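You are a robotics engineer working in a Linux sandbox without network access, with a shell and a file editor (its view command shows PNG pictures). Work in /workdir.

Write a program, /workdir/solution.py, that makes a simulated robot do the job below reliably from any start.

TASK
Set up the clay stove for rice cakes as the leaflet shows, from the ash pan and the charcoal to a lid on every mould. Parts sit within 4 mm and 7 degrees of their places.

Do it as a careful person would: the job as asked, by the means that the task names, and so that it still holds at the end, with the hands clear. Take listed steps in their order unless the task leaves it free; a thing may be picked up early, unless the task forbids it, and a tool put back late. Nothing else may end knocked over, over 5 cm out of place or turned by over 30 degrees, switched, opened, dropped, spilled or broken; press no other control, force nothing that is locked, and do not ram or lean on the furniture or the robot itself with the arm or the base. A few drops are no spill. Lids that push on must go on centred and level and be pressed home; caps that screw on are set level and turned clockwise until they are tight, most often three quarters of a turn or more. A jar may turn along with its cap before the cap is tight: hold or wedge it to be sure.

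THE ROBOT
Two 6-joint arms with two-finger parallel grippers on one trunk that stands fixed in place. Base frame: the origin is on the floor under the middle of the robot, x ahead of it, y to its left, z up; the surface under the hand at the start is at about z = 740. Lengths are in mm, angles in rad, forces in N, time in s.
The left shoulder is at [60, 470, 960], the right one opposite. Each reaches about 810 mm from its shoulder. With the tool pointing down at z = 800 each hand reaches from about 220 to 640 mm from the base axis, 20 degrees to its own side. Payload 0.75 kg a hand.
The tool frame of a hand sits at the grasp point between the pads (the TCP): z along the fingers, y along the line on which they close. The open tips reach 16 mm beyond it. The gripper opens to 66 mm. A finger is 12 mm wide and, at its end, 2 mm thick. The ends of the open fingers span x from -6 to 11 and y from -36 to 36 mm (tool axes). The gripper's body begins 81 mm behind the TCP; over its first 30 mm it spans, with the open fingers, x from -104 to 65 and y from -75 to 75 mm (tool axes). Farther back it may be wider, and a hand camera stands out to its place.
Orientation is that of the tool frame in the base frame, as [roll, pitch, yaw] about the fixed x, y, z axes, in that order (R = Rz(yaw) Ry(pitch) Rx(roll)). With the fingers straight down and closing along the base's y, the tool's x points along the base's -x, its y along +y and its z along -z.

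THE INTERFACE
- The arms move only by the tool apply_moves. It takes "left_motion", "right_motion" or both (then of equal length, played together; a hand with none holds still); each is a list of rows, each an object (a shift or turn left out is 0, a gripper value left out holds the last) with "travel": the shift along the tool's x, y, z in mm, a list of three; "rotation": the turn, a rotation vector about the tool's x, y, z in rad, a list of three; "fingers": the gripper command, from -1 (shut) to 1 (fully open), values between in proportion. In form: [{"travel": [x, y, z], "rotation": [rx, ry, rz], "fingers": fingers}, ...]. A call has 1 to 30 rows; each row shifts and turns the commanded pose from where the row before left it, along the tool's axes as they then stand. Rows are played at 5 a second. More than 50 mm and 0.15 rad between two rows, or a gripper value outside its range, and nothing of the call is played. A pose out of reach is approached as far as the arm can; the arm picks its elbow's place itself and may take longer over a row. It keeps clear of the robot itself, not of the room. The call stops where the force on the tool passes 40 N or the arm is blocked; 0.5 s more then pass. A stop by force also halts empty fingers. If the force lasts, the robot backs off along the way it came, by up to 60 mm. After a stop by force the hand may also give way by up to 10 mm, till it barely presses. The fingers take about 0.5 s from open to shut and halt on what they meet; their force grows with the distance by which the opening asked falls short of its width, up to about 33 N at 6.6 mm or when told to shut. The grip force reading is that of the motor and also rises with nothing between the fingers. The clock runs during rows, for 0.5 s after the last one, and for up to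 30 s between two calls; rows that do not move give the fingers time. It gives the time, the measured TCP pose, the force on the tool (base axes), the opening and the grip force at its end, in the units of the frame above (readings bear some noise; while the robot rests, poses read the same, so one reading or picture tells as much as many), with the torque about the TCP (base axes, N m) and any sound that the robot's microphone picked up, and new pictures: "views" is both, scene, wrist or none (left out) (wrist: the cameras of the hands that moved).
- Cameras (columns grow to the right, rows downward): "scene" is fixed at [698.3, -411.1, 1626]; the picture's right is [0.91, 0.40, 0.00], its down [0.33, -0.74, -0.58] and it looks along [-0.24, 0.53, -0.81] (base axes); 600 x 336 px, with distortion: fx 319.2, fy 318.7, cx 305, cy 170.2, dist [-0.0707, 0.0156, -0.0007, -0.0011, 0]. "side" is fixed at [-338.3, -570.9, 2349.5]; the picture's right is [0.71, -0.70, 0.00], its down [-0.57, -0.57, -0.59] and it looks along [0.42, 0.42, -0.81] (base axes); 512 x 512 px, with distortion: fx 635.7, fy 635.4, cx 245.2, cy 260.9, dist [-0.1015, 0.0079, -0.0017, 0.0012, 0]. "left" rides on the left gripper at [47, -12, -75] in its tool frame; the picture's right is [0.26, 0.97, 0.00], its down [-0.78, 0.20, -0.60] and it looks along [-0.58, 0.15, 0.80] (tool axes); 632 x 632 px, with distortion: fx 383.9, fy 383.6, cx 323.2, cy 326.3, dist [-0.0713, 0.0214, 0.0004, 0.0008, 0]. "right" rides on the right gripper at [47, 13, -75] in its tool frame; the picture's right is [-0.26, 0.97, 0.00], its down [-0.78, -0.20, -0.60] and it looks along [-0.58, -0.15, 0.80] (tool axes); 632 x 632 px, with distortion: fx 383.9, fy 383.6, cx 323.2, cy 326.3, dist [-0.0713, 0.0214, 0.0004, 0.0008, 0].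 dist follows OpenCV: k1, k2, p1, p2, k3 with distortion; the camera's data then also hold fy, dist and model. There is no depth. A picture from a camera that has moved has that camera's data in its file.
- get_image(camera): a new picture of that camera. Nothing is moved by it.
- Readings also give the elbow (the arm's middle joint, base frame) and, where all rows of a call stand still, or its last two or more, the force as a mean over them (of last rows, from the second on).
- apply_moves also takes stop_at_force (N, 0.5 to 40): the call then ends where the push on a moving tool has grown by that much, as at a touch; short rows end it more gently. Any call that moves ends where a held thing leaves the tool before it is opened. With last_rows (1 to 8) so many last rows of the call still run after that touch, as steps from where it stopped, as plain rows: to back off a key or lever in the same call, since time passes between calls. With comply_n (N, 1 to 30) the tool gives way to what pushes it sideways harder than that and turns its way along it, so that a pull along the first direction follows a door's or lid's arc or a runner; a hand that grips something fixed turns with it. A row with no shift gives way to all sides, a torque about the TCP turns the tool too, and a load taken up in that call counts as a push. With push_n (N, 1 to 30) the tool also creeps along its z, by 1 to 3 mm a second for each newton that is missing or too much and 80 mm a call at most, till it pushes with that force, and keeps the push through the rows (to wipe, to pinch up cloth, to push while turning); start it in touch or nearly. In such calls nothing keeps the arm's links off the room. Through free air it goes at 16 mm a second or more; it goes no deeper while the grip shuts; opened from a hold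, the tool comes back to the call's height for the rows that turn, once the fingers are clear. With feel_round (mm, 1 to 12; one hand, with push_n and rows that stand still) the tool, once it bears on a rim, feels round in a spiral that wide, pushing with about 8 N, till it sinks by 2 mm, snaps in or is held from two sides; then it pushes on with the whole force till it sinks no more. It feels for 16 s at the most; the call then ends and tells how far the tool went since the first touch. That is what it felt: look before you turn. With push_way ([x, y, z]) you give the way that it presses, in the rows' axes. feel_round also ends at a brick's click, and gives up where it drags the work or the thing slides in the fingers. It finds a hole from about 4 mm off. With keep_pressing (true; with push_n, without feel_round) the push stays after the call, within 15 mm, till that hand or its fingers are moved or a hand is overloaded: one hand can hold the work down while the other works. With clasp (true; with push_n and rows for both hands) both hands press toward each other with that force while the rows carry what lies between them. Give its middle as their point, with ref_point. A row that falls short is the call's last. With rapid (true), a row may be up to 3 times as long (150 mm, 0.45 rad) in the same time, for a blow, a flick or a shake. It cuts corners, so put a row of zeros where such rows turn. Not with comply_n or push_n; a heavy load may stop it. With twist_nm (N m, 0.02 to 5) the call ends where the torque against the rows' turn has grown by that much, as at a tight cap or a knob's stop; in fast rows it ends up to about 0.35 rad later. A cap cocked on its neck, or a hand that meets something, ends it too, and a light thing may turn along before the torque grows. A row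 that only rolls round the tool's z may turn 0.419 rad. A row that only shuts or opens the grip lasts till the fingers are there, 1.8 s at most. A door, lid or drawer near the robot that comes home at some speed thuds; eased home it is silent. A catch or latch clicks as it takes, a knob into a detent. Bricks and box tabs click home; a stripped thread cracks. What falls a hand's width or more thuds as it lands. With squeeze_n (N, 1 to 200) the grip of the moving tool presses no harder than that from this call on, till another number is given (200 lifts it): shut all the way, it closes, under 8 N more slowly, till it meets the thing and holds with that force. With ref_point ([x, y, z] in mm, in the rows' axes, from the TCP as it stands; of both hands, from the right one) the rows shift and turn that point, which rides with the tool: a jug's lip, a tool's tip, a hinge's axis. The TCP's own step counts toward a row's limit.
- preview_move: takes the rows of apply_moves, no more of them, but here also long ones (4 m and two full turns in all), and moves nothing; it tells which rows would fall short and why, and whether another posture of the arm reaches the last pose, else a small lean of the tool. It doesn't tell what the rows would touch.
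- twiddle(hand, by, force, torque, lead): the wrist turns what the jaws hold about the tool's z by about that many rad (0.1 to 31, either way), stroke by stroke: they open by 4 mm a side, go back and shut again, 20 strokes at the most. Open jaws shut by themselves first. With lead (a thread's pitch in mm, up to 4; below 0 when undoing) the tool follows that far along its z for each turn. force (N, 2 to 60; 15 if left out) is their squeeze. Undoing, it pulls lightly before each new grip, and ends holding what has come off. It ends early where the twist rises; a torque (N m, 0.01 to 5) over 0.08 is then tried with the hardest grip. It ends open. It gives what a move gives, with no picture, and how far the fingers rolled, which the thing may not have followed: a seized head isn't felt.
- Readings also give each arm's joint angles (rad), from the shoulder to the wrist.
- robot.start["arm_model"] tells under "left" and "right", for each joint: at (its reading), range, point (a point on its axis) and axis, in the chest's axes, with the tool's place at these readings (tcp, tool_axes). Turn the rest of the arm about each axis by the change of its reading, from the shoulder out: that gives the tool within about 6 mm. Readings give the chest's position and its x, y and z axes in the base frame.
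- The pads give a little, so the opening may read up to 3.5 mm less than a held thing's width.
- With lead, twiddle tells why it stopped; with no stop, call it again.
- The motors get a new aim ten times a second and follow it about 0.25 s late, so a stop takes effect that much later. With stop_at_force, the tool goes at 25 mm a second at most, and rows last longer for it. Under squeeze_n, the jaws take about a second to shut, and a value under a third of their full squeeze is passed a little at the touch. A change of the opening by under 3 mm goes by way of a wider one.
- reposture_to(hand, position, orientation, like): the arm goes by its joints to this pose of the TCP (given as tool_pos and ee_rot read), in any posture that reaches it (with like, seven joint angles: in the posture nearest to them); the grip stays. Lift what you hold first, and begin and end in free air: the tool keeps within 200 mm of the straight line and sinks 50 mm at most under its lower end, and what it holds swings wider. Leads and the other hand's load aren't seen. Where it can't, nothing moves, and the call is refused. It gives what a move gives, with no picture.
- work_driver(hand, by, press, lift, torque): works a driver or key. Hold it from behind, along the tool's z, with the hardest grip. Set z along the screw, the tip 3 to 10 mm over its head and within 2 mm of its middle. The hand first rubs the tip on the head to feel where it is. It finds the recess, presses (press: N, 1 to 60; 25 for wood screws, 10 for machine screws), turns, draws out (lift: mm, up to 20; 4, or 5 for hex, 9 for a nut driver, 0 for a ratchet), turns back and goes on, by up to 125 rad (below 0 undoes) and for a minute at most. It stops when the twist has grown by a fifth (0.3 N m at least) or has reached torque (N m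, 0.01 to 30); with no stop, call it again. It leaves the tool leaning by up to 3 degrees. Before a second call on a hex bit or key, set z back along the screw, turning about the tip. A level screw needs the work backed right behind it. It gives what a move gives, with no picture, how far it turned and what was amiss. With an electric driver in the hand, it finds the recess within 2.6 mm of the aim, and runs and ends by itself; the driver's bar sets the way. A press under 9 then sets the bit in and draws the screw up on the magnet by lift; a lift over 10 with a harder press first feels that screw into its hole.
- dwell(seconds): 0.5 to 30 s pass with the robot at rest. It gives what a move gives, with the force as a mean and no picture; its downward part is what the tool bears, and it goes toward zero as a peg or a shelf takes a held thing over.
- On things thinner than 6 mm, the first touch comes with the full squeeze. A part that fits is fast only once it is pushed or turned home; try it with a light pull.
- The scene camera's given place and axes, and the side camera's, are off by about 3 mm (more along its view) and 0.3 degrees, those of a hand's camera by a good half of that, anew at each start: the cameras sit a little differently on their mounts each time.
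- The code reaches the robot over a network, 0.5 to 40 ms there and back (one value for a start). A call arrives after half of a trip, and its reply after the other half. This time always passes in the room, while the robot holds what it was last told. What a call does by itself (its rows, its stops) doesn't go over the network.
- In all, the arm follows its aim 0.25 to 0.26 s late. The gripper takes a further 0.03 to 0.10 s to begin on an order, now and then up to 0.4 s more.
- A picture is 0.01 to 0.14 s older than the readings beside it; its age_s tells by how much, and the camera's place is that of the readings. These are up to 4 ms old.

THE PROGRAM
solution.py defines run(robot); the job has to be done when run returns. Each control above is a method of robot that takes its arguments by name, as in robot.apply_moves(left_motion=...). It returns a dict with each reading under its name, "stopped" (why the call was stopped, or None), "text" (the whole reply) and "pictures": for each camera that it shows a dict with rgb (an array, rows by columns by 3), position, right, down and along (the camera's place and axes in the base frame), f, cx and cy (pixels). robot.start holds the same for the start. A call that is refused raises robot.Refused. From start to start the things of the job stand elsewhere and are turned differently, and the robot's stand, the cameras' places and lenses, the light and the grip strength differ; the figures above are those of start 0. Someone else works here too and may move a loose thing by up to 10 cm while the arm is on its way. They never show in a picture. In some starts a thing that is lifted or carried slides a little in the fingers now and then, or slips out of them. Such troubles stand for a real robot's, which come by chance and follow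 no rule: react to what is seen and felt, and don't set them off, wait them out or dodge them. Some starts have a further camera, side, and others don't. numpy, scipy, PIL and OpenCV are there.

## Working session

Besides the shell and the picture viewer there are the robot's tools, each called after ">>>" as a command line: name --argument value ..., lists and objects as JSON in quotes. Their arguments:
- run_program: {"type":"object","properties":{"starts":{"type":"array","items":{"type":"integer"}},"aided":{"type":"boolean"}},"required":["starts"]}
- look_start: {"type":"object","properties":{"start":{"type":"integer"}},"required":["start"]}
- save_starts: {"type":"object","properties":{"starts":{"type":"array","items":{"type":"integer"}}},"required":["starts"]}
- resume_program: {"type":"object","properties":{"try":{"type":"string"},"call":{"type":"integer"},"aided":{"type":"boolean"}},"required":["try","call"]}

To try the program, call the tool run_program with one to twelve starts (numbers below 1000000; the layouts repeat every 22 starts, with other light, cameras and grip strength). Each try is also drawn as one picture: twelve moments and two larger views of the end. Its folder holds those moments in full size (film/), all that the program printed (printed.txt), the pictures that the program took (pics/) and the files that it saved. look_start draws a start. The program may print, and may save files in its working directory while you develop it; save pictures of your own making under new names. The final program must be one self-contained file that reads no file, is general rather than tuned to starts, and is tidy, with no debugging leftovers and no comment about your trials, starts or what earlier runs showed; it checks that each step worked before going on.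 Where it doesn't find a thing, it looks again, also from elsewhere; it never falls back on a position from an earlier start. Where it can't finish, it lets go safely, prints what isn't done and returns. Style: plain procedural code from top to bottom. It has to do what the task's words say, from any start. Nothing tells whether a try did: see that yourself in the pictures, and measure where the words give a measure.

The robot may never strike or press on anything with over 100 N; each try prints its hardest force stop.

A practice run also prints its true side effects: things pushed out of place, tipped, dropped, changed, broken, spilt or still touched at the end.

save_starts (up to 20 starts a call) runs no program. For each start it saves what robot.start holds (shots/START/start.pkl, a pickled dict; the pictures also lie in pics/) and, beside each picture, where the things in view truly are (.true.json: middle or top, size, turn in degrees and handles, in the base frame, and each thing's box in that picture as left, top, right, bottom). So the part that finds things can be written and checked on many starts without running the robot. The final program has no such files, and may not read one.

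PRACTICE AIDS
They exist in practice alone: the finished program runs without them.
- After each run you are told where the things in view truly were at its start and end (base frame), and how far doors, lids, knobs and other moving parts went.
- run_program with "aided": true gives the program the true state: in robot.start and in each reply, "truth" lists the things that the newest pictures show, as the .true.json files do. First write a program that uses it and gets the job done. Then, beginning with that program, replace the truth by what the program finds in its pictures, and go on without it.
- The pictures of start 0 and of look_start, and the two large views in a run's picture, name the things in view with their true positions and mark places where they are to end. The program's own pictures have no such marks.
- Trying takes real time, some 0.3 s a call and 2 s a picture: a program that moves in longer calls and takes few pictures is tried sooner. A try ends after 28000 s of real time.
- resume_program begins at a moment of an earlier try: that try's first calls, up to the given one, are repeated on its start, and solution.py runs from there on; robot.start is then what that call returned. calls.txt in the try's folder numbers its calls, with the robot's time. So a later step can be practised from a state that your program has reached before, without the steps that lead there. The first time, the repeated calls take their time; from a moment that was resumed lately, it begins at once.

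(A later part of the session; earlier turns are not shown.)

```bash
cd /workdir; cat src/p2_vision.py | head -420
```

```text
# ---------------------------------------------------------------- shapes

# Picture layers in which edges are sought: redness, paleness and blackness.
CLAY, LIGHT, BLACK = range(3)
FAR, ALL, NEAR = -1, 0, 1


def arc(layer, radius, height, inside=1, side=ALL, centre=(0, 0), count=48):
    """Edge points on a circle, as rows of place, direction, facing and layer.

    The layer is higher to the left of the direction. A point shows where it faces the camera.
    """
    out = np.array([way(a) for a in (np.arange(count) + 0.5) * 2 * np.pi / count])
    facing = out * side if side else np.tile(UP, (count, 1))
    return np.c_[radius * out + [*centre, height], inside * np.cross(UP, out), facing, np.full(count, layer)]


def bar(layer, start, end, count, facing=UP):
    places = np.linspace(start, end, count)
    direction = (places[-1] - places[0]) / norm(places[-1] - places[0])
    return np.c_[places, np.tile([*direction, *facing, layer], (count, 1))]


def both_sides(edge, axis):
    flip = np.where(np.arange(3) == axis, -1, 1)
    return np.r_[edge, edge * np.r_[flip, -flip, flip, 1]]


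def clear_of_lugs(edge):
    return edge[np.abs(edge[:, 1]) > 21]


def hole_arcs(layer, radius, height, side):
    return np.vstack([arc(layer, radius, height, -1, side, hole[:2], 20) for hole in HOLES])


def outline(*edges):
    """Edges in one table, with their number in a last column."""
    return np.vstack([np.c_[edge, np.full(len(edge), i)] for i, edge in enumerate(edges)])


def block(xs, ys, zs):
    return np.array([(x, y, z) for x in xs for y in ys for z in zs], float)


def drum(x, y, radius, heights):
    return np.array([radius * way(a) + [x, y, z] for z in heights for a in np.arange(24) * np.pi / 12])


# Each part is described from the middle of its underside. The stove's opening faces -y, its
# notches and the plate's lugs lie on x, and the pan's handle points along -y.
HOLES = [np.zeros(3)] + [67.8 * way((30 + 60 * i) * DEG) for i in range(6)]
NOTCHES = both_sides(both_sides(bar(CLAY, (116, 18, 120.6), (124, 18, 120.6), 5), 0), 1)
JAMBS = both_sides(bar(CLAY, (36.5, -105.4, 33), (36.5, -105.4, 11), 14, (0, -1, 0)), 0)
LINTEL = arc(CLAY, 111, 34.5, 1, NEAR, count=144)[101:115]
PAN_ENDS = [bar(LIGHT, (-28, 74.2, 20.8), (28, 74.2, 20.8), 12), bar(LIGHT, (30, -37.9, 31.5), (-30, -37.9, 31.5), 12),
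            both_sides(bar(CLAY, (6.8, -73, 23), (6.8, -48, 23), 7, (-1, 0, 0)), 0),
            both_sides(bar(CLAY, (6.3, -73, 9), (6.3, -48, 9), 7, (1, 0, 0)), 0),
            bar(CLAY, (-4, -77.4, 10.5), (4, -77.4, 10.5), 5, (0, -1, 0))]
BASKET_TOP = [arc(LIGHT, 52.7, 32, -1), arc(LIGHT, 8.6, 56.5, count=16)]
EDGES = {
    'stove': outline(clear_of_lugs(arc(CLAY, 126.7, 119.4, 1, FAR, count=120)),
                     clear_of_lugs(arc(CLAY, 114.6, 120.8, -1, NEAR, count=96)),
                     clear_of_lugs(arc(CLAY, 114.1, 111.9, -1, FAR, count=96)),
                     arc(CLAY, 122.5, 82.5, -1, NEAR, count=72), arc(CLAY, 124.8, 95.2, 1, NEAR, count=72),
                     arc(CLAY, 108.6, 0, 1, NEAR), NOTCHES, JAMBS, LINTEL),
    'pan': outline(both_sides(bar(LIGHT, (32, 70, 23), (32, -30, 23), 18), 0), *PAN_ENDS),
    'basket': outline(arc(BLACK, 53.6, 0, 1, NEAR), arc(LIGHT, 54.8, 32.2, 1, NEAR), *BASKET_TOP),
    'plate': outline(clear_of_lugs(arc(CLAY, 111.7, 10.6, 1, FAR, count=64)),
                     clear_of_lugs(arc(CLAY, 111.5, 0.4, 1, NEAR, count=64)),
                     hole_arcs(CLAY, 24.2, 10.6, NEAR), hole_arcs(CLAY, 24.4, 0.9, FAR),
                     both_sides(both_sides(bar(CLAY, (125, 14.8, 10.7), (114, 14.8, 10.7), 5, (0, -1, 0)), 0), 1),
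                     both_sides(both_sides(bar(CLAY, (125, 14.3, 0.5), (114, 14.3, 0.5), 5, (0, 1, 0)), 0), 1)),
    'mould': outline(arc(CLAY, 24.4, 22.5, -1, NEAR), arc(CLAY, 28.7, 22, 1, FAR), arc(CLAY, 28.3, 13.5, 1, NEAR)),
    'lid': outline(arc(CLAY, 28.9, 8.6, 1, FAR), arc(CLAY, 28.9, 6, 1, NEAR)),
}
EDGES_AT_STOVE = {
    'pan': outline(both_sides(bar(CLAY, (34.2, 74, 23.6), (34.2, 20, 23.6), 14), 0),
                   bar(CLAY, (-30, 77, 22.3), (30, 77, 22.3), 14),
                   both_sides(bar(CLAY, (41.6, -38, 30), (41.6, -38, 8), 7, (0, -1, 0)), 0), *PAN_ENDS),
    'basket': outline(arc(LIGHT, 54.8, 32.2), *BASKET_TOP),
    'plate': outline(hole_arcs(LIGHT, 24.15, 10.9, NEAR), hole_arcs(LIGHT, 24.35, 11, FAR)),
    'lid': outline(arc(LIGHT, 28.9, 9)),
}

# Upright rings that fill each part: middle x and y, inner and outer radius, bottom and top.
SOLIDS = {
    'stove': [(0, 0, 0, 107, 0, 8), (0, 0, 0, 109.5, 8, 45), (0, 0, 88, 114, 45, 62), (0, 0, 96, 120, 62, 82),
              (0, 0, 101, 123, 82, 110), (0, 0, 115, 125.5, 110, 118)],
    'pan': [(0, 45, 0, 46, 0, 23), (0, -8, 0, 48, 0, 30), (0, -60, 0, 16, 0, 23)],
    'basket': [(0, 0, 0, 55, 0, 32), (0, 0, 0, 9, 32, 56)],
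    'plate': [(0, 0, 0, 111.5, 0, 10.5), (113, 0, 0, 17, 0, 10.5), (-113, 0, 0, 17, 0, 10.5)],
    'mould': [(0, 0, 0, 28, 12.5, 22.5), (0, 0, 0, 21, 0, 12.5)],
    'lid': [(0, 0, 0, 29, 6, 9), (0, 0, 0, 21, 0, 13), (0, 0, 0, 9, 13, 34)],
    'overturned mould': [(0, 0, 0, 28.5, 0, 10), (0, 0, 0, 23, 10, 22.5)],
    'overturned lid': [(0, 0, 0, 29, 0, 46)],
    'all lids': [(0, 0, 0, 96, 118, 140), (0, 0, 0, 76, 140, 161)],
}

# A mould that has fallen may lie base up, and a lid on its rim and knob. Such a part is described from the
# table below the middle of its rim, the lid's knob toward x. These convex pieces make up its outline.
OVERTURNED = {
    'overturned mould': [drum(0, 0, 28.6, (0.3, 10)), np.r_[drum(0, 0, 22, (10, 18)), drum(0, 0, 19.5, [21.5])]],
    'overturned lid': [carried(frame(23.3 * UP, rot_y(130 * DEG)), piece - 7.5 * UP) for piece in (
        drum(0, 0, 21.8, (0, 6)), np.r_[drum(0, 0, 29.1, (6, 9)), drum(0, 0, 12, [15.5])], drum(0, 0, 6.5, (14, 26)), drum(0, 0, 9, (24, 33.5)))],
}

# Convex pieces that cover each part.
HULLS = {kind: [drum(x, y, outer, heights) for x, y, _, outer, *heights in SOLIDS[kind]] for kind in SOLIDS}
HULLS['pan'] = [block((-35, 0, 35), (-10, 20, 50, 77), (0, 22)), block((-42, -20, 20, 42), (-39, -36), (0, 32)),
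                block((-35, 35), (-36, -10), (23,)), block((-6, 6), (-78, -60, -39), (8, 23))]
HULLS.update(OVERTURNED)
RADIUS = {'stove': 126.5, 'pan': 80.0, 'basket': 55.0, 'plate': 127.0, 'mould': 28.0, 'lid': 29.0} | dict.fromkeys(OVERTURNED, 29.0)
MASS = {'stove': 0.0, 'pan': 0.15, 'basket': 0.2, 'plate': 0.6, 'mould': 0.03, 'lid': 0.03} | dict.fromkeys(OVERTURNED, 0.03)
COUNT = {'stove': 1, 'plate': 1, 'basket': 1, 'pan': 1, 'mould': 7, 'lid': 7}

# The middle of the pads' working ends, in the tool's frame.
PAD = np.array([3.0, 0.0, 11.0])


def sort_of(kind):
    """The kind of a part once it stands upright."""
    return kind.split()[-1]


def finger_edges(opening):
    half = opening / 2
    return outline(both_sides(bar(BLACK, (-3.2, half + 0.4, 10.9), (-18.5, half + 4.6, -31.3), 14), 1),
                   both_sides(bar(BLACK, (13.1, half + 11.8, -8.7), (8.5, half + 3.6, 12.5), 12), 1),
                   both_sides(bar(BLACK, (5.0, half, 15.6), (0.8, half, 15.6), 6), 1))


def finger_corners(opening, side):
    corners = np.array([(-2, -0.3, 16), (8.3, -0.3, 16), (8.3, 2.7, 16), (14, 13, -10), (-11, 2.2, -10),
                        (-23, 5.4, -43), (-29, 7, -58), (25, 5, -43), (23, 26, -40), (-40, 45, -55), (-45, 90, -62)])
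    return (corners + [0, opening / 2, 0]) * [1, side, 1]


def solids_of(things):
    """The upright rings that fill these parts. Those of a part that leans are the taller for it."""
    rings = []
    for thing in things:
        pose = place(thing)
        for x, y, inner, outer, low, high in SOLIDS[thing.kind]:
            ends = carried(pose, [(x, y, low), (x, y, high)])
            sway = max(outer * norm(pose[:2, 2]) - 2, 0)
            rings.append([*ends[0, :2], inner, outer, ends[:, 2].min() - sway, ends[:, 2].max() + sway])
    return np.array(rings).reshape(-1, 6)


def hidden_by(rings, points, eye):
    """Which points the rings hide from the eye."""
    run = (eye - points)[:, None]
    rise = np.copysign(np.maximum(np.abs(run[..., 2]), 1), run[..., 2])
    low, high = np.sort([(rings[:, i] - points[:, 2:]) / rise for i in (4, 5)], 0)
    low, high = np.maximum(low, np.minimum(1.5 / np.abs(rise), 0.04)), np.minimum(high, 1)
    start, run = points[:, None, :2] - rings[:, :2], run[..., :2]
    closest = np.clip(-(start * run).sum(2) / ((run * run).sum(2) + 1e-9), low, high)
    near, first, last = (norm(start + run * share[..., None], axis=2) for share in (closest, low, high))
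    return ((high > low) & (near < rings[:, 3] + 0.7) & (np.maximum(first, last) > rings[:, 2])).any(1)


# ---------------------------------------------------------------- pictures

def project(view, points):
    lens = view.lens
    depth = np.maximum(points[..., 2], 1)
    x, y = points[..., 0] / depth, points[..., 1] / depth
    k1, k2, p1, p2 = lens['dist'][:4]
    r2 = np.minimum(x * x + y * y, 3)
    gain = 1 + k1 * r2 + k2 * r2 * r2
    return np.stack([lens['f'] * (x * gain + 2 * p1 * x * y + p2 * (r2 + 2 * x * x)) + lens['cx'],
                     lens['fy'] * (y * gain + p1 * (r2 + 2 * y * y) + 2 * p2 * x * y) + lens['cy']], -1)


def sample(image, pixels):
    pixels = pixels.astype(np.float32)
    return cv2.remap(image, pixels[..., 0], pixels[..., 1], cv2.INTER_LINEAR)


def shadow(view, points):
    """The pixels that a convex thing covers, given its points in the camera's frame."""
    hull = cv2.convexHull(np.clip(project(view, points), -3000, 3000).astype(np.int32))
    return cv2.fillConvexPoly(np.zeros_like(view.free), hull, 1)


def blank_out(view, pixels):
    view.free &= 1 - cv2.dilate(pixels, cv2.getStructuringElement(cv2.MORPH_ELLIPSE, (9, 9)))


def take_view(job, arm):
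    """The hand camera's last picture, white balanced and split into layers."""
    picture = job.reply['pictures'][arm.name]
    rgb = cv2.GaussianBlur(picture['rgb'].astype(np.float32), (0, 0), 0.7)
    pixels = rgb[:len(rgb) * 2 // 3:4, ::4].reshape(-1, 3)
    plain = pixels[(pixels.min(1) > 80) & (pixels.max(1) < 1.6 * pixels.min(1))]
    if len(plain) > 0.1 * len(pixels):
        arm.white = np.median(plain, 0)
    rgb *= 170 / arm.white
    red = rgb[..., 0]
    view = Record(arm=arm, time=job.reply['clock'], lens=picture, rgb=rgb)
    view.layers = np.dstack([red - rgb[..., 2], rgb[..., 1:].mean(2), -np.minimum(red, 110)])
    view.slopes = [cv2.GaussianBlur(cv2.Sobel(view.layers, -1, 1 - i, i, scale=1 / 8), (0, 0), 1.2) for i in (0, 1)]
    view.free = np.pad(np.ones((red.shape[0] - 10, red.shape[1] - 10), np.uint8), 5)
    if arm.mount is None:
        axes = Rotation.from_matrix(np.array([picture['right'], picture['down'], picture['along']]).T)
        arm.mount = inv(read_pose(job, arm)) @ frame(picture['position'], axes.as_matrix())
    if not arm.mount_known and arm.opening > 60:
        found = fit(view, finger_edges(arm.opening), inv(arm.mount), np.diag([1.5] * 3 + [0.2 * DEG] * 3) ** 2, 3.5)
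        if found.support > 0.8:
            arm.mount, arm.mount_known = inv(found.pose), True
    for side in (-1, 1):
        blank_out(view, shadow(view, carried(inv(arm.mount), finger_corners(arm.opening, side))))
    return view


def colours_at(view, points):
    """How much of each colour the picture has at a grid of points in the camera's frame."""
    pixels = project(view, points)
    red, green, blue = np.moveaxis(sample(view.rgb, pixels), 2, 0)
    clay = np.clip(((red - blue) / (red + 15) - 0.25) / 0.2, 0, 1)
    return {'clay': clay, 'bright': clay * np.clip((red - blue - 65) / 40, 0, 1),
            'tan': clay * np.clip((green - 42) / 20, 0, 1), 'black': np.clip((65 - red) / 20, 0, 1) * (1 - clay),
            'pale': clay * np.clip((green / (red + 1) - 0.52) / 0.06, 0, 1),
            'steel': np.clip((blue - red) / (red + 15) / 0.05, 0, 1),
            'free': (sample(view.free, pixels) * (points[..., 2] > 20)).astype(np.float32)}


def camera(arm):
    return tool(arm) @ arm.mount


def in_sight(view, edges, pose):
    """Which edge points face the camera and fall on the free part of the picture."""
    toward = inv(pose)[:3, 3] - edges[:, :3]
    points = carried(pose, edges[:, :3])
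    facing = (toward * edges[:, 6:9]).sum(1) > 0
    return facing & (points[:, 2] > 20) & (sample(view.free, project(view, points)[None])[0] > 0)


def edge_marks(view, edges, pose):
    """Pixels of the edge points, their uphill normals, and how a step of the part moves them."""
    points = carried(pose, edges[:, :3])
    pixels = project(view, points)
    moves = np.stack([(project(view, points + 0.1 * axis) - pixels) / 0.1 for axis in pose[:3, :3].T], 1)
    along = (moves * edges[:, 3:6, None]).sum(1)
    normals = along[:, ::-1] * [1, -1] / (norm(along, axis=1)[:, None] + 1e-9)
    pull = (moves * normals[:, None]).sum(2)
    return pixels, normals, np.c_[pull, np.cross(edges[:, :3], pull)]


def pick_layer(values, edges):
    return values[np.arange(len(edges)), ..., edges[:, 9].astype(int)]


def seek_edges(view, edges, pixels, normals, reach):
    """Distance along each normal to the best edge, and how steep that edge is."""
    steps = np.arange(-np.ceil(reach) - 2, np.ceil(reach) + 3)
    profile = pick_layer(sample(view.layers, pixels[:, None] + steps[:, None] * normals[:, None]), edges)
    slope = (profile[:, 2:] - profile[:, :-2]) / 2
    before, here, after = slope[:, :-2], slope[:, 1:-1], slope[:, 2:]
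    peaks = np.where((here >= before) & (here > after), here, 0)
    best = np.arange(len(edges)), (np.sqrt(np.maximum(peaks, 0)) * np.exp(-(steps[2:-2] / reach) ** 2)).argmax(1)
    fine = (before - after)[best] / np.minimum(2 * (before - 2 * here + after)[best], -1e-6)
    return steps[2:-2][best[1]] + np.clip(fine, -1, 1), peaks[best]


def best_shift(view, edges, pixels, normals, reach):
    """The shift in the picture that lays the edge points on the most edges."""
    steps = np.linspace(-reach, reach, 2 * int(min(reach / 1.5, 14)) + 1)
    shifts = np.stack(np.meshgrid(steps, steps), -1).reshape(-1, 2)
    moved = pixels[:, None] + shifts
    slope = sum(pick_layer(sample(view.slopes[i], moved), edges) * normals[:, i:i + 1] for i in (0, 1))
    return shifts[(np.tanh(slope / 8).mean(0) - 0.08 * (norm(shifts, axis=1) / reach) ** 2).argmax()]


def fit(view, edges, guess, doubt, slack):
    """Fits edges to the picture, from a pose in the camera's frame that may be some mm off.

    Gives the pose, the step that leads there from the guess, the doubt that is left, and the
    share of the edge points that lie on an edge of the picture.
    """
    groups = np.eye(int(edges[:, 10].max()) + 1)[edges[:, 10].astype(int)]
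    pixels, normals, pulls = edge_marks(view, edges, guess)
    scale = view.lens['f'] / np.median(carried(guess, edges[:, :3])[:, 2])
    reach = np.clip(slack * scale, 3, 45)
    offsets = normals @ best_shift(view, edges, pixels, normals, reach)
    prior = np.zeros((6 + groups.shape[1],) * 2)
    prior[:6, :6] = inv(doubt)
    prior[6:, 6:] = np.eye(groups.shape[1]) / (0.3 ** 2 + (0.2 * scale) ** 2)
    step = np.linalg.solve(pulls.T @ pulls / 4 + prior[:6, :6], pulls.T @ offsets / 4)
    close = max(1.2, 0.45 * scale)
    for share in (0.6, 0.4, 0.25, 0.15, 0, 0):
        width = max(reach * share, 2.2 * close)
        pixels, normals, pulls = edge_marks(view, edges, guess @ nudge(step))
        offsets, steepness = seek_edges(view, edges, pixels, normals, width)
        terms, wanted, rest = np.c_[pulls, groups], offsets + pulls @ step, offsets
        for _ in range(3):
            weights = np.clip((steepness - 1.5) / 4, 0, 1) / (1 + (rest / (0.4 * width)) ** 2) ** 2 / (0.25 * width) ** 2
            knowledge = terms.T * weights @ terms + prior
            solution = np.linalg.solve(knowledge, terms.T * weights @ wanted)
            rest = wanted - terms @ solution
        step = solution[:6]
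    on_edge = (steepness > 2.5) & (np.abs(wanted - pulls @ step) < 1.5 * close) & (np.abs(rest) < close)
    return Record(pose=guess @ nudge(step), step=step, doubt=inv(knowledge)[:6, :6], support=on_edge.mean(),
                  surprise=step @ prior[:6, :6] @ step, edges=edges, on_edge=on_edge)


# ---------------------------------------------------------------- the map

# One Kalman filter holds the errors of both arms and six numbers for each part at rest.
# A part that has been put into the stove has its pose relative to the stove.
ON_TABLE = np.array([1, 1, 0.2, 0.15 * DEG, 0.15 * DEG, 1])
ON_ANOTHER = np.array([1, 1, 7, 7 * DEG, 7 * DEG, 1])
IN_HAND = np.array([1.5, 0.7, 1.5, 1.5 * DEG, 3 * DEG, 1.5 * DEG])
ENOUGH_SUPPORT = {'stove': 0.55, 'pan': 0.6, 'basket': 0.5, 'plate': 0.6, 'mould': 0.62, 'lid': 0.62} | dict.fromkeys(OVERTURNED, 0.72)


def place(thing):
    return place(thing.base) @ thing.pose if thing.base else thing.pose


def spot(thing):
    return place(thing)[:3, 3]


def parts(job, kind):
    return [thing for thing in job.things if thing.kind == kind]


def akin(job, kind):
    return [thing for thing in job.things if sort_of(thing.kind) == sort_of(kind)]


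def stove_of(job):
    return parts(job, 'stove')[0]


def slots(job, thing):
    return 2 * ERRORS + 6 * [other is thing for other in job.things].index(True) + np.arange(6)


def arm_slots(job, arm):
    return ERRORS * (arm is job.arms[1]) + np.arange(ERRORS)


def remember(job, kind, pose, spread, base=None, sightings=0):
    thing = Record(kind=kind, mass=MASS[kind], pose=pose, base=base, sightings=sightings, misses=0, seen=None,
                   seated=False, covered=False, lugs=np.zeros(3))
    job.things.append(thing)
    job.doubt = np.pad(job.doubt, (0, 6))
    job.doubt[-6:, -6:] = np.diag(np.square(spread))
    return thing


def forget(job, thing):
    gone = slots(job, thing)
    job.doubt = np.delete(np.delete(job.doubt, gone, 0), gone, 1)
    job.things = [other for other in job.things if other is not thing]


def loosen(job, thing, shift, turn):
    own = slots(job, thing)[[0, 1, 5]]
    job.doubt[own, own] += np.square([shift, shift, turn])


def let_calibration_age(job, arm):
    """The local part of the calibration fades with the way gone since the last look."""
    gone = step_of(inv(arm.looked_from) @ tool(arm))
    keep = np.exp(-0.05 - norm(gone[:3]) / 200 - norm(gone[3:]))
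    local = arm_slots(job, arm)[-6:]
    arm.errors[-6:] *= keep
    job.doubt[local] *= keep
    job.doubt[:, local] *= keep
    job.doubt[local, local] += (1 - keep ** 2) * ERROR_SPREAD[-6:] ** 2
    arm.looked_from = tool(arm)


def error_effects(arm):
    """How each calibration number moves the tool, in its own axes."""
    weight, back = torques(arm, arm.q), inv(tool(arm))
    changes = np.diag(0.01 * ERROR_SPREAD)
    return np.array([step_of(back @ true_pose(arm, arm.q, arm.errors + change, weight)) for change in changes]).T / changes.sum(0)


def silhouette(view, pieces, pose):
    """The edge points round convex pieces at a pose in the camera's frame."""
    flat = [project(view, carried(pose, piece)).astype(np.float32) for piece in pieces]
    rounds = [cv2.convexHull(pixels, clockwise=True, returnPoints=False)[:, 0] for pixels in flat]
    edges = []
    for piece, order in zip(pieces, rounds):
        others = [pixels[around] for pixels, around in zip(flat, rounds) if around is not order]
        sides = zip(piece[order], piece[np.roll(order, -1)])
        edge = np.vstack([bar(CLAY, a, b, int(norm(b - a) / 3.5) + 3, inv(pose)[:3, 3])[1:-1] for a, b in sides])
        pixels = project(view, carried(pose, edge[:, :3]))
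        edges.append(edge[[all(cv2.pointPolygonTest(other, tuple(pixel), True) < -1 for other in others) for pixel in pixels]])
    return outline(*edges)


def edges_at(job, view, kind, pose):
    """The edges that a part shows at this pose, against the table or against the stove."""
    if kind in OVERTURNED:
        return silhouette(view, OVERTURNED[kind], inv(camera(view.arm)) @ pose)
    for stove in parts(job, 'stove') if kind in EDGES_AT_STOVE else ():
        (x, y, z), (side, ahead, _) = carried(inv(stove.pose) @ pose, [(0, 0, 0), PAN_NOSE])
        if z > 3 and (np.hypot(x, y) < 130 or (kind == 'pan' and abs(side) < 16 and -150 < ahead < 0)):
            return EDGES_AT_STOVE[kind]
    return EDGES[kind]


def visible_edges(job, view, thing, pose):
    """The part's edge points that the view should show, and the share that they make up."""
    eye, edges = camera(view.arm), edges_at(job, view, thing.kind, pose)
    facing = ((carried(inv(pose), eye[:3, 3]) - edges[:, :3]) * edges[:, 6:9]).sum(1) > 0
    edges = edges[in_sight(view, edges, inv(eye) @ pose)]
    if len(edges):
        others = [other for other in job.things if other.sightings and other is not thing and (other is thing.base or not other.misses)]
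        rings = solids_of(others + [thing] * (thing.kind == 'stove' and thing.sightings > 0))
```

```bash
cd /workdir; cat src/p2_vision.py | tail -n +421
```

```text
        edges = edges[~hidden_by(rings, carried(pose, edges[:, :3]), eye[:3, 3])]
    return edges, len(edges) / max(facing.sum(), 1)


def mistaken(view, thing, pose):
    """Whether the colour in the middle speaks against what fits. A mould is dark inside and red beneath, a lid is pale."""
    pixels = project(view, carried(pose, drum(0, 0, 13, [7 if thing.kind == 'lid' else 22])))[None]
    shown = sample(view.rgb, pixels)[sample(view.free, pixels) > 0]
    red, green, _ = np.percentile(shown, 35, axis=0) if len(shown) > 4 else np.zeros(3)
    dark, pale = red < 100, green > 0.555 * red
    if thing.kind == 'lid':
        return dark and (camera(view.arm) @ pose)[2, 3] > TABLE + 4
    return not thing.base and {'mould': not dark, 'overturned mould': dark or pale}.get(thing.kind, False)


def turn_on_map(job, thing, angle):
    own, back = slots(job, thing), adjoint(frame(0, rot_z(-angle)))
    thing.pose = thing.pose @ frame(0, rot_z(angle))
    job.doubt[own] = back @ job.doubt[own]
    job.doubt[:, own] = job.doubt[:, own] @ back.T


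def check_lugs(job, view, plate):
    """The plate's holes repeat every 60 degrees, so only its lugs tell its turn. Gathers signs of them and corrects the map."""
    eye, rings = camera(view.arm), solids_of([other for other in job.things if other is not plate and other.sightings])
    for i in range(6):
        spots = [(104, 0), (119, 0), (118, -24), (118, 24)]
        points = carried(place(plate) @ frame(0, rot_z(i * 60 * DEG)), np.vstack([drum(x, y, 3, [10.5]) for x, y in spots]))
        seen_from = carried(inv(eye), points).reshape(4, -1, 3)
        if colours_at(view, seen_from)['free'].all() and not hidden_by(rings, points, eye[:3, 3]).any():
            body, *outside = sample(view.rgb, project(view, seen_from)).mean(1)
            lug, left, right = np.exp(-(norm(outside - body, axis=1) / (0.35 * norm(body))) ** 4)
            plate.lugs[i % 3] += lug * (2 - max(left, right)) - 1
    best = plate.lugs.argmax()
    log('  lugs', np.round(plate.lugs, 1))
    if plate.lugs[best] > max(plate.lugs[0] + 1.2, 0.5):
        turn_on_map(job, plate, best * 60 * DEG)
        plate.lugs = np.roll(plate.lugs, -best)


def sight(job, view, thing, slack=None):
    """Fits a known part in the view and lets the filter learn from it.

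    Gives True if it is there, False if it is not, and None if the view cannot tell.
    """
    if thing.kind == 'stove' and thing.sightings and job.doubt.diagonal()[slots(job, thing)[5]] > (3 * DEG) ** 2:
        turned = turned_to_fit(view, 'stove', thing.pose, 30)
        if turned is None:
            return None
        thing.pose = turned
    arm, pose = view.arm, place(thing)
    edges, share = visible_edges(job, view, thing, pose)
    guess = inv(camera(arm)) @ pose
    if len(edges) < 16 or norm(guess[:3, 3]) > 520 + 1.5 * RADIUS[thing.kind]:
        return None
    effect = np.zeros((6, len(job.doubt)))
    effect[:, slots(job, thing)] = np.eye(6)
    if thing.base:
        effect[:, slots(job, thing.base)] = adjoint(inv(thing.pose))
    effect[:, arm_slots(job, arm)] = -adjoint(inv(pose) @ tool(arm)) @ view.effects
    doubt = effect @ job.doubt @ effect.T + np.diag([0.25, 0.25, 0.3] + [0.3 / RADIUS[thing.kind]] * 3) ** 2
    slack = slack or 1.5 + 2.5 * np.sqrt(np.linalg.eigvalsh(doubt[:3, :3]).max())
    glimpse = share < (0.6 if thing.kind in OVERTURNED else 0.25)
    if glimpse and (slack > 13 or not thing.sightings):
        return None
    found = fit(view, edges, guess, doubt, slack)
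    if found.support < ENOUGH_SUPPORT[thing.kind] + 0.12 * glimpse or found.surprise > 30 or mistaken(view, thing, found.pose):
        return False if share > 0.55 else None
    if not thing.sightings and any(norm(spot(other) - carried(camera(arm), found.pose[:3, 3])) < 9
                                   for other in akin(job, thing.kind) if other.sightings and not other.misses):
        return False
    gain = job.doubt @ effect.T @ inv(doubt)
    change = gain @ found.step
    job.doubt -= gain @ (doubt - found.doubt - np.diag(0.03 * found.step) ** 2) @ gain.T
    job.doubt = (job.doubt + job.doubt.T) / 2
    for each in job.arms:
        each.errors += change[arm_slots(job, each)]
    for other, step in zip(job.things, change[2 * ERRORS:].reshape(-1, 6)):
        other.pose = other.pose @ nudge(step)
    thing.sightings, thing.misses, thing.seen, thing.found = thing.sightings + 1, 0, view.time, found
    if thing.seated:
        thing.base.misses = 0
    elif thing.kind == 'plate':
        check_lugs(job, view, thing)
    return True


def sight_known(job, view):
    """Sights every known part, the large and near ones first, and marks those that are gone."""
    eye = camera(view.arm)[:3, 3]
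    for thing in sorted(job.things, key=lambda other: norm(spot(other) - eye) / RADIUS[other.kind]):
        if not thing.covered and sight(job, view, thing) is False and not thing.seated:
            kept = job.doubt.copy()
            loosen(job, thing, 8, 5 * DEG)
            if not sight(job, view, thing):
                job.doubt = kept
                thing.misses += 1


# ---------------------------------------------------------------- finding parts

CELL = 3.2

# How high above the table each part sits in the stove.
LEVEL = {'basket': 43.8, 'plate': 111.9, 'mould': 110.1, 'lid': 127.0}
PAN_HOME = frame([0, -75.5, 7.7])
PAN_NOSE = np.array([0.0, 77.0, 0.0])


def band(inner, outer):
    return lambda x, y: (np.hypot(x, y) >= inner) & (np.hypot(x, y) < outer)


def box(half, near, far):
    return lambda x, y: (np.abs(x) < half) & (y > near) & (y < far)


def hole_patches(x, y):
    return np.any([np.hypot(x - hole[0], y - hole[1]) < 17 for hole in HOLES], 0)


# Seen from above at a height, over a range of turns, a part shows these colours in these patches.
LOOKS = {
    'stove': (120, [0], [('bright', 1, band(113, 125)), ('bright', -0.7, band(85, 106)), ('clay', -0.3, band(132, 144))]),
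    'plate': (8, range(0, 60, 10), [('clay', 1, band(94, 106)), ('clay', -0.6, hole_patches), ('clay', -0.6, band(118, 128))]),
    'basket': (26, [0], [('black', 1, band(0, 50)), ('black', -1, band(64, 76))]),
    'pan': (17, range(0, 360, 10), [('steel', 0.6, box(30, -34, 72)), ('clay', 0.7, box(5, -73, -46)),
                                    ('clay', -0.7, lambda x, y: box(24, -88, -30)(x, y) & ~box(11, -82, -38)(x, y)),
                                    ('steel', -0.5, lambda x, y: box(58, -40, 98)(x, y) & ~box(46, -40, 86)(x, y))]),
    'mould': (19, [0], [('clay', 1, band(0, 25)), ('tan', -1, band(0, 19)), ('clay', -1, band(34, 41))]),
    'lid': (10, [0], [('tan', 1, band(0, 25)), ('clay', -1, band(34, 41))]),
    'overturned mould': (14, [0], [('clay', 0.5, band(0, 25)), ('tan', 0.5, band(0, 15)), ('clay', -0.8, band(34, 41))]),
    'overturned lid': (20, [0], [('pale', 1, band(0, 25)), ('pale', -1, band(34, 41))]),
}

# The pan's thin walls mislead a fit that starts askew, and an overturned lid's colours do not tell its turn.
FIRST_TURNS = {'pan': (0, 4, -4, 8, -8), 'overturned lid': range(0, 360, 12)}


def candidates(view, kind):
    """Poses on the table at which the view has the colours of that kind of part, the likeliest first."""
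    height, turns, patches = LOOKS[kind]
    eye = camera(view.arm)
    grid = np.dstack(np.meshgrid(np.arange(90, 900, CELL), eye[1, 3] + np.arange(-520, 520, CELL), [TABLE + height]))
    colours = colours_at(view, carried(inv(eye), grid))
    size = int((RADIUS[kind] + 24) / CELL)
    xs, ys = np.meshgrid(*[np.arange(-size, size + 1) * CELL] * 2)
    scores = np.zeros((len(turns),) + grid.shape[:2], np.float32)
    for score, turn in zip(scores, np.array(turns) * DEG):
        for colour, weight, inside in patches:
            mask = inside(xs * np.cos(turn) + ys * np.sin(turn), ys * np.cos(turn) - xs * np.sin(turn))
            kernel = (mask / mask.sum()).astype(np.float32)
            shown = cv2.filter2D(colours['free'], -1, kernel, borderType=cv2.BORDER_CONSTANT)
            total = cv2.filter2D(colours[colour] * colours['free'], -1, kernel, borderType=cv2.BORDER_CONSTANT)
            score += np.where(shown > 0.55, weight * total / np.maximum(shown, 0.55), -1)
    best = scores.max(0)
    peaks = np.argwhere((best == cv2.dilate(best, np.ones((size, size)))) & (best > 0.42))
    peaks = sorted(map(tuple, peaks), key=lambda peak: -best[peak])[:3 * COUNT[sort_of(kind)]]
    return [frame([*grid[peak][:2], TABLE], rot_z(turns[scores[:, peak[0], peak[1]].argmax()] * DEG)) for peak in peaks]


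def match(view, edges, pose):
    """How well these edges lie on the picture's, from 0 to 1."""
    shown = edges[in_sight(view, edges, pose)]
    if len(shown) < len(edges) / 4:
        return 0
    offsets, steepness = seek_edges(view, shown, *edge_marks(view, shown, pose)[:2], 2.5)
    return (np.tanh(steepness / 8) * np.exp(-(offsets / 2.5) ** 2)).sum() / max(len(shown), len(edges) / 2)


def turned_to_fit(view, kind, pose, degrees):
    """The pose of the stove or the plate, turned by up to so many degrees to fit its notches or lugs. None if they do not show."""
    guess, edges = inv(camera(view.arm)) @ pose, EDGES[kind]
    rims = edges[(edges[:, 10] < 2) & in_sight(view, edges, guess)]
    if len(rims) < 25:
        return None
    centred = fit(view, rims, guess, np.diag([15, 15, 15, 0.07, 0.07, 1e-3]) ** 2, 14).pose
    keys = NOTCHES if kind == 'stove' else edges[edges[:, 10] >= 2]
    score, turn = max((match(view, keys, centred @ frame(0, rot_z(a))), a) for a in np.arange(-degrees, degrees, 0.75) * DEG)
    return pose @ frame(0, rot_z(turn)) if score > 0.3 else None


def may_lean(job, kind, pose):
    """Whether a part that turns up here may have come to rest on another."""
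    others = [other for other in job.things if other.sightings and not other.base]
    touches = any(norm((spot(other) - pose[:3, 3])[:2]) < RADIUS[kind] + RADIUS[other.kind] for other in others)
    return touches and bool(job.kind) and kind in COUNT and kind != 'stove'


def leanings(view, kind, pose):
    """Raised and tilted poses that the view shows at the same place as this one on the table."""
    ray = camera(view.arm)[:3, 3] - pose[:3, 3]
    leans = [(11, 0, 0), (22, 0, 0)] + [(min(RADIUS[kind] * lean, 22), lean, a) for lean in (0.2, 0.4, 0.62) for a in ROUND[::3]]
    return [shifted(pose, rise * ray / ray[2]) @ nudge([0, 0, 0, *lean * way(a)]) for rise, lean, a in leans]


def best_fitted(job, view, kind, starts):
    """The pose at which the part's edges fit best, from these first guesses. None if too few of the edges show."""
    eye, fits = camera(view.arm), []
    for start in starts:
        edges = edges_at(job, view, kind, start)
        edges = edges[in_sight(view, edges, inv(eye) @ start)]
        if len(edges) >= 16:
            sway = 0.03 + 0.05 * (start[2, 3] > TABLE)
            fits.append(fit(view, edges, inv(eye) @ start, np.diag([8, 8, 6, sway, sway, 0.03]) ** 2, 10))
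    return eye @ max(fits, key=lambda found: found.support).pose if fits else None


def refined(job, view, kind, pose):
    """A closer guess at a part whose colours show at this pose, and how it lies. None if it does not fit."""
    pose = turned_to_fit(view, kind, pose, 90) if kind in ('stove', 'plate') else pose
    if pose is None:
        return None, None
    leaning, starts = may_lean(job, kind, pose), [upright(pose, turn * DEG) for turn in FIRST_TURNS.get(kind, [0])]
    if leaning:
        starts += [other for start in starts[:3] for other in leanings(view, kind, start)]
    if len(starts) > 1:
        pose = best_fitted(job, view, kind, starts)
    if pose is None or (leaning and pose[2, 3] < TABLE - 7):
        return None, None
    return (pose, ON_ANOTHER) if leaning else (on_table(pose), ON_TABLE)


def edge_grain(image):
    """For each pixel, the edge's direction as a doubled angle, so that it does not matter which side is the darker."""
    dx, dy = (cv2.Sobel(image, -1, 1 - i, i, scale=1 / 8) for i in (0, 1))
    return np.dstack([(dx * dx - dy * dy).sum(2), (2 * dx * dy).sum(2)]) / ((dx * dx + dy * dy).sum(2, keepdims=True) + 6 ** 2)


def plate_pattern(turn):
    """The edge grain of the plate from above."""
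    steps = np.arange(-42, 43) * CELL
    points = carried(frame(0, rot_z(-turn)), np.dstack(np.meshgrid(steps, steps, [0])))
    x, y = np.abs(points[..., 0]), np.abs(points[..., 1])
    holes = norm(points[:, :, None] - np.array(HOLES), axis=3).min(2) - 24.2
    depth = np.minimum(holes, np.maximum(111.5 - np.hypot(x, y), np.minimum(127 - x, 14.5 - y)))
    return edge_grain(np.dstack([8 * np.tanh(depth / 4)] * 2).astype(np.float32))


def fallen_plate(view, stove):
    """The pose, relative to the stove, of a plate that lies on its rim or leans against it. None if there is none."""
    planes = [(frame(120 * UP), 40)]
    for lean in np.array([27, 36, 45]) * DEG:
        foot = frame([126.5 + min(120 / np.tan(lean), 223 * np.cos(lean)), 0, 0], rot_y(lean))
        planes += [(frame(0, rot_z(turn)) @ foot @ frame([-111.5, 0, 0]), 10) for turn in ROUND]
    patterns, options = [(plate_pattern(turn), turn) for turn in np.arange(0, 180, 4) * DEG], []
    for plane, cells in planes:
        seen_from, steps = inv(camera(view.arm)) @ stove.pose @ plane, np.arange(-42 - cells, 43 + cells) * CELL
        if seen_from[2, 3] > 100 and -seen_from[:3, 2] @ seen_from[:3, 3] > 0.5 * norm(seen_from[:3, 3]):
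            pixels = project(view, carried(seen_from, np.dstack(np.meshgrid(steps, steps, [10.5]))))
            grain = edge_grain(sample(view.layers[..., :2], pixels)) * sample(view.free, pixels)[..., None]
            for pattern, turn in patterns:
                _, score, _, (x, y) = cv2.minMaxLoc(cv2.matchTemplate(grain, pattern, cv2.TM_CCORR))
                options.append((score / norm(pattern, axis=2).sum(), plane @ frame([steps[x + 42], steps[y + 42], 0], rot_z(turn))))
    score, pose = max(options, key=lambda option: option[0], default=(0, None))
    return pose if score > 0.4 else None


def leaflet_gap(arm, points):
    """How far the points are from the leaflet, which leans back behind the stove and to the left of it."""
    x, y, z = points.T
    return np.maximum(arm.leaflet[0] + 0.3 * (z - TABLE) - x, arm.leaflet[1] - y).min()


def guesses(job, view, kind):
    """Where a lacking part may be: pose, base, spread and slack.

    The leaflet's drawings do not count. The pan may stick in the doorway, and a part that was dropped may lie on the stove.
    """
    stove = next((thing for thing in parts(job, 'stove') if thing.seen == view.time and kind == job.kind), None)
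    if stove and kind == 'pan':
        seen_from = inv(camera(view.arm)) @ stove.pose
        depths = [shifted(PAN_HOME, [0, -out, 0]) for out in range(0, 112, 2)]
        yield max(depths, key=lambda pose: match(view, EDGES_AT_STOVE[kind], seen_from @ pose)), stove, [1.5, 4, 2, 0.04, 0.02, 0.02], 5
    rivals = parts(job, 'stove') if job.kind and kind in ('pan', 'basket', 'plate') else job.things
    for pose in candidates(view, kind):
        points = carried(pose, [(0, 0, 0), PAN_NOSE] if kind == 'pan' else [(0, 0, 0)])
        near = [other for other in rivals
                if norm((points - spot(other))[:, :2], axis=1).min() < 0.7 * max(RADIUS[other.kind], RADIUS[kind])]
        if leaflet_gap(view.arm, pose[None, :3, 3]) > 0 and all(other.misses or (kind == 'stove' and other.base) for other in near):
            pose, spread = refined(job, view, kind, pose)
            if pose is not None:
                yield pose, None, spread * [150, 150, 1, 1, 1, 0.2], 5 + 0.06 * RADIUS[kind]
    if kind == job.kind == 'plate':
        pose = fallen_plate(view, stove_of(job))
        if pose is not None:
            yield pose, stove_of(job), [8, 8, 8, 0.08, 0.08, 0.06], 8
    for point in block(*[np.arange(-128, 129, 32)] * 2, [LEVEL[kind]]) if stove and kind in ('basket', 'mould', 'lid') else ():
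        to_eye = camera(view.arm)[:3, 3] - carried(stove.pose, point)
        if norm(point[:2]) + RADIUS[kind] < 166 and to_eye[2] > 0.6 * norm(to_eye):
            yield frame(point), stove, [20, 20, 6, 0.12, 0.12, 0.1], 18


def discover(job, view, kind):
    """Adds the parts of a kind that the view shows and the map lacks."""
    for pose, base, spread, slack in guesses(job, view, kind):
        known = [other for other in akin(job, kind) if not other.misses]
        if kind not in lacking(job):
            return
        thing = remember(job, kind, pose, spread, base)
        if not sight(job, view, thing, slack) or any(norm(spot(other) - spot(thing)) < RADIUS[kind] for other in known):
            forget(job, thing)
            continue
        old = min((other for other in akin(job, kind) if other.misses), key=lambda other: norm(spot(other) - spot(thing)), default=None)
        if old:
            if kind == 'stove' and thing.pose[:3, 0] @ old.pose[:3, 0] < 0:
                turn_on_map(job, thing, np.pi)
            for other in job.things:
                other.base = thing if other.base is old else other.base
            forget(job, old)


def lacking(job):
    """The kinds of which the map has fewer parts than the job. Once the work has begun, they may lie overturned."""
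    known = [sort_of(thing.kind) for thing in job.things + [arm.held for arm in job.arms] if thing and not thing.misses]
    return [kind for kind in (LOOKS if job.kind else COUNT) if known.count(sort_of(kind)) < COUNT[sort_of(kind)]]


def sight_held(job, view):
    """Fits the held part, which may have slid or swung in the fingers, and blanks it out of the view."""
    arm, kind = view.arm, view.arm.held.kind
    edges, fits = edges_at(job, view, kind, tool(arm) @ arm.grasp), []
    into_part = adjoint(inv(arm.grasp) @ frame(PAD))
    for give, swung in [(1, 0)] + [(2.5, angle * DEG) for angle in (0, 5, -5, 10, -10, 16, -16, 24, -24)]:
        guess = inv(arm.mount) @ frame(PAD, rot_y(swung)) @ frame(-PAD) @ arm.grasp
        shown = edges[in_sight(view, edges, guess)]
        if len(shown) > 12 and not any(found.support > 0.85 for _, found in fits):
            found = fit(view, shown, guess, into_part @ np.diag(IN_HAND * give) ** 2 @ into_part.T, 3.0 * give)
            if found.support > ENOUGH_SUPPORT[kind] and found.surprise < 30:
                fits.append((found.support - 0.04 * give - 0.55 * norm(step_of(inv(arm.grasp) @ arm.mount @ found.pose)[3:]), found))
    arm.held.seen = view.time if fits else None
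    if fits:
        arm.held.found = max(fits, key=lambda option: option[0])[1]
        arm.grasp = arm.mount @ arm.held.found.pose
    pose = inv(arm.mount) @ arm.grasp
    covered = np.max([shadow(view, carried(pose, hull)) for hull in HULLS[kind]], 0)
    for x, y, _ in HOLES if kind == 'plate' else ():
        covered &= 1 - np.min([shadow(view, carried(pose, drum(x, y, 24, [z]))) for z in (0, 10.5)], 0)
    blank_out(view, covered)


def look(job, arm, seek=False):
    """Works the hand camera's last picture into the map."""
    let_calibration_age(job, arm)
    view = arm.view = take_view(job, arm)
    view.effects = error_effects(arm)
    if arm.held:
        sight_held(job, view)
    sight_known(job, view)
    for kind in lacking(job):
        if seek or any(thing.misses for thing in akin(job, kind)):
            discover(job, view, kind)
    return view
```

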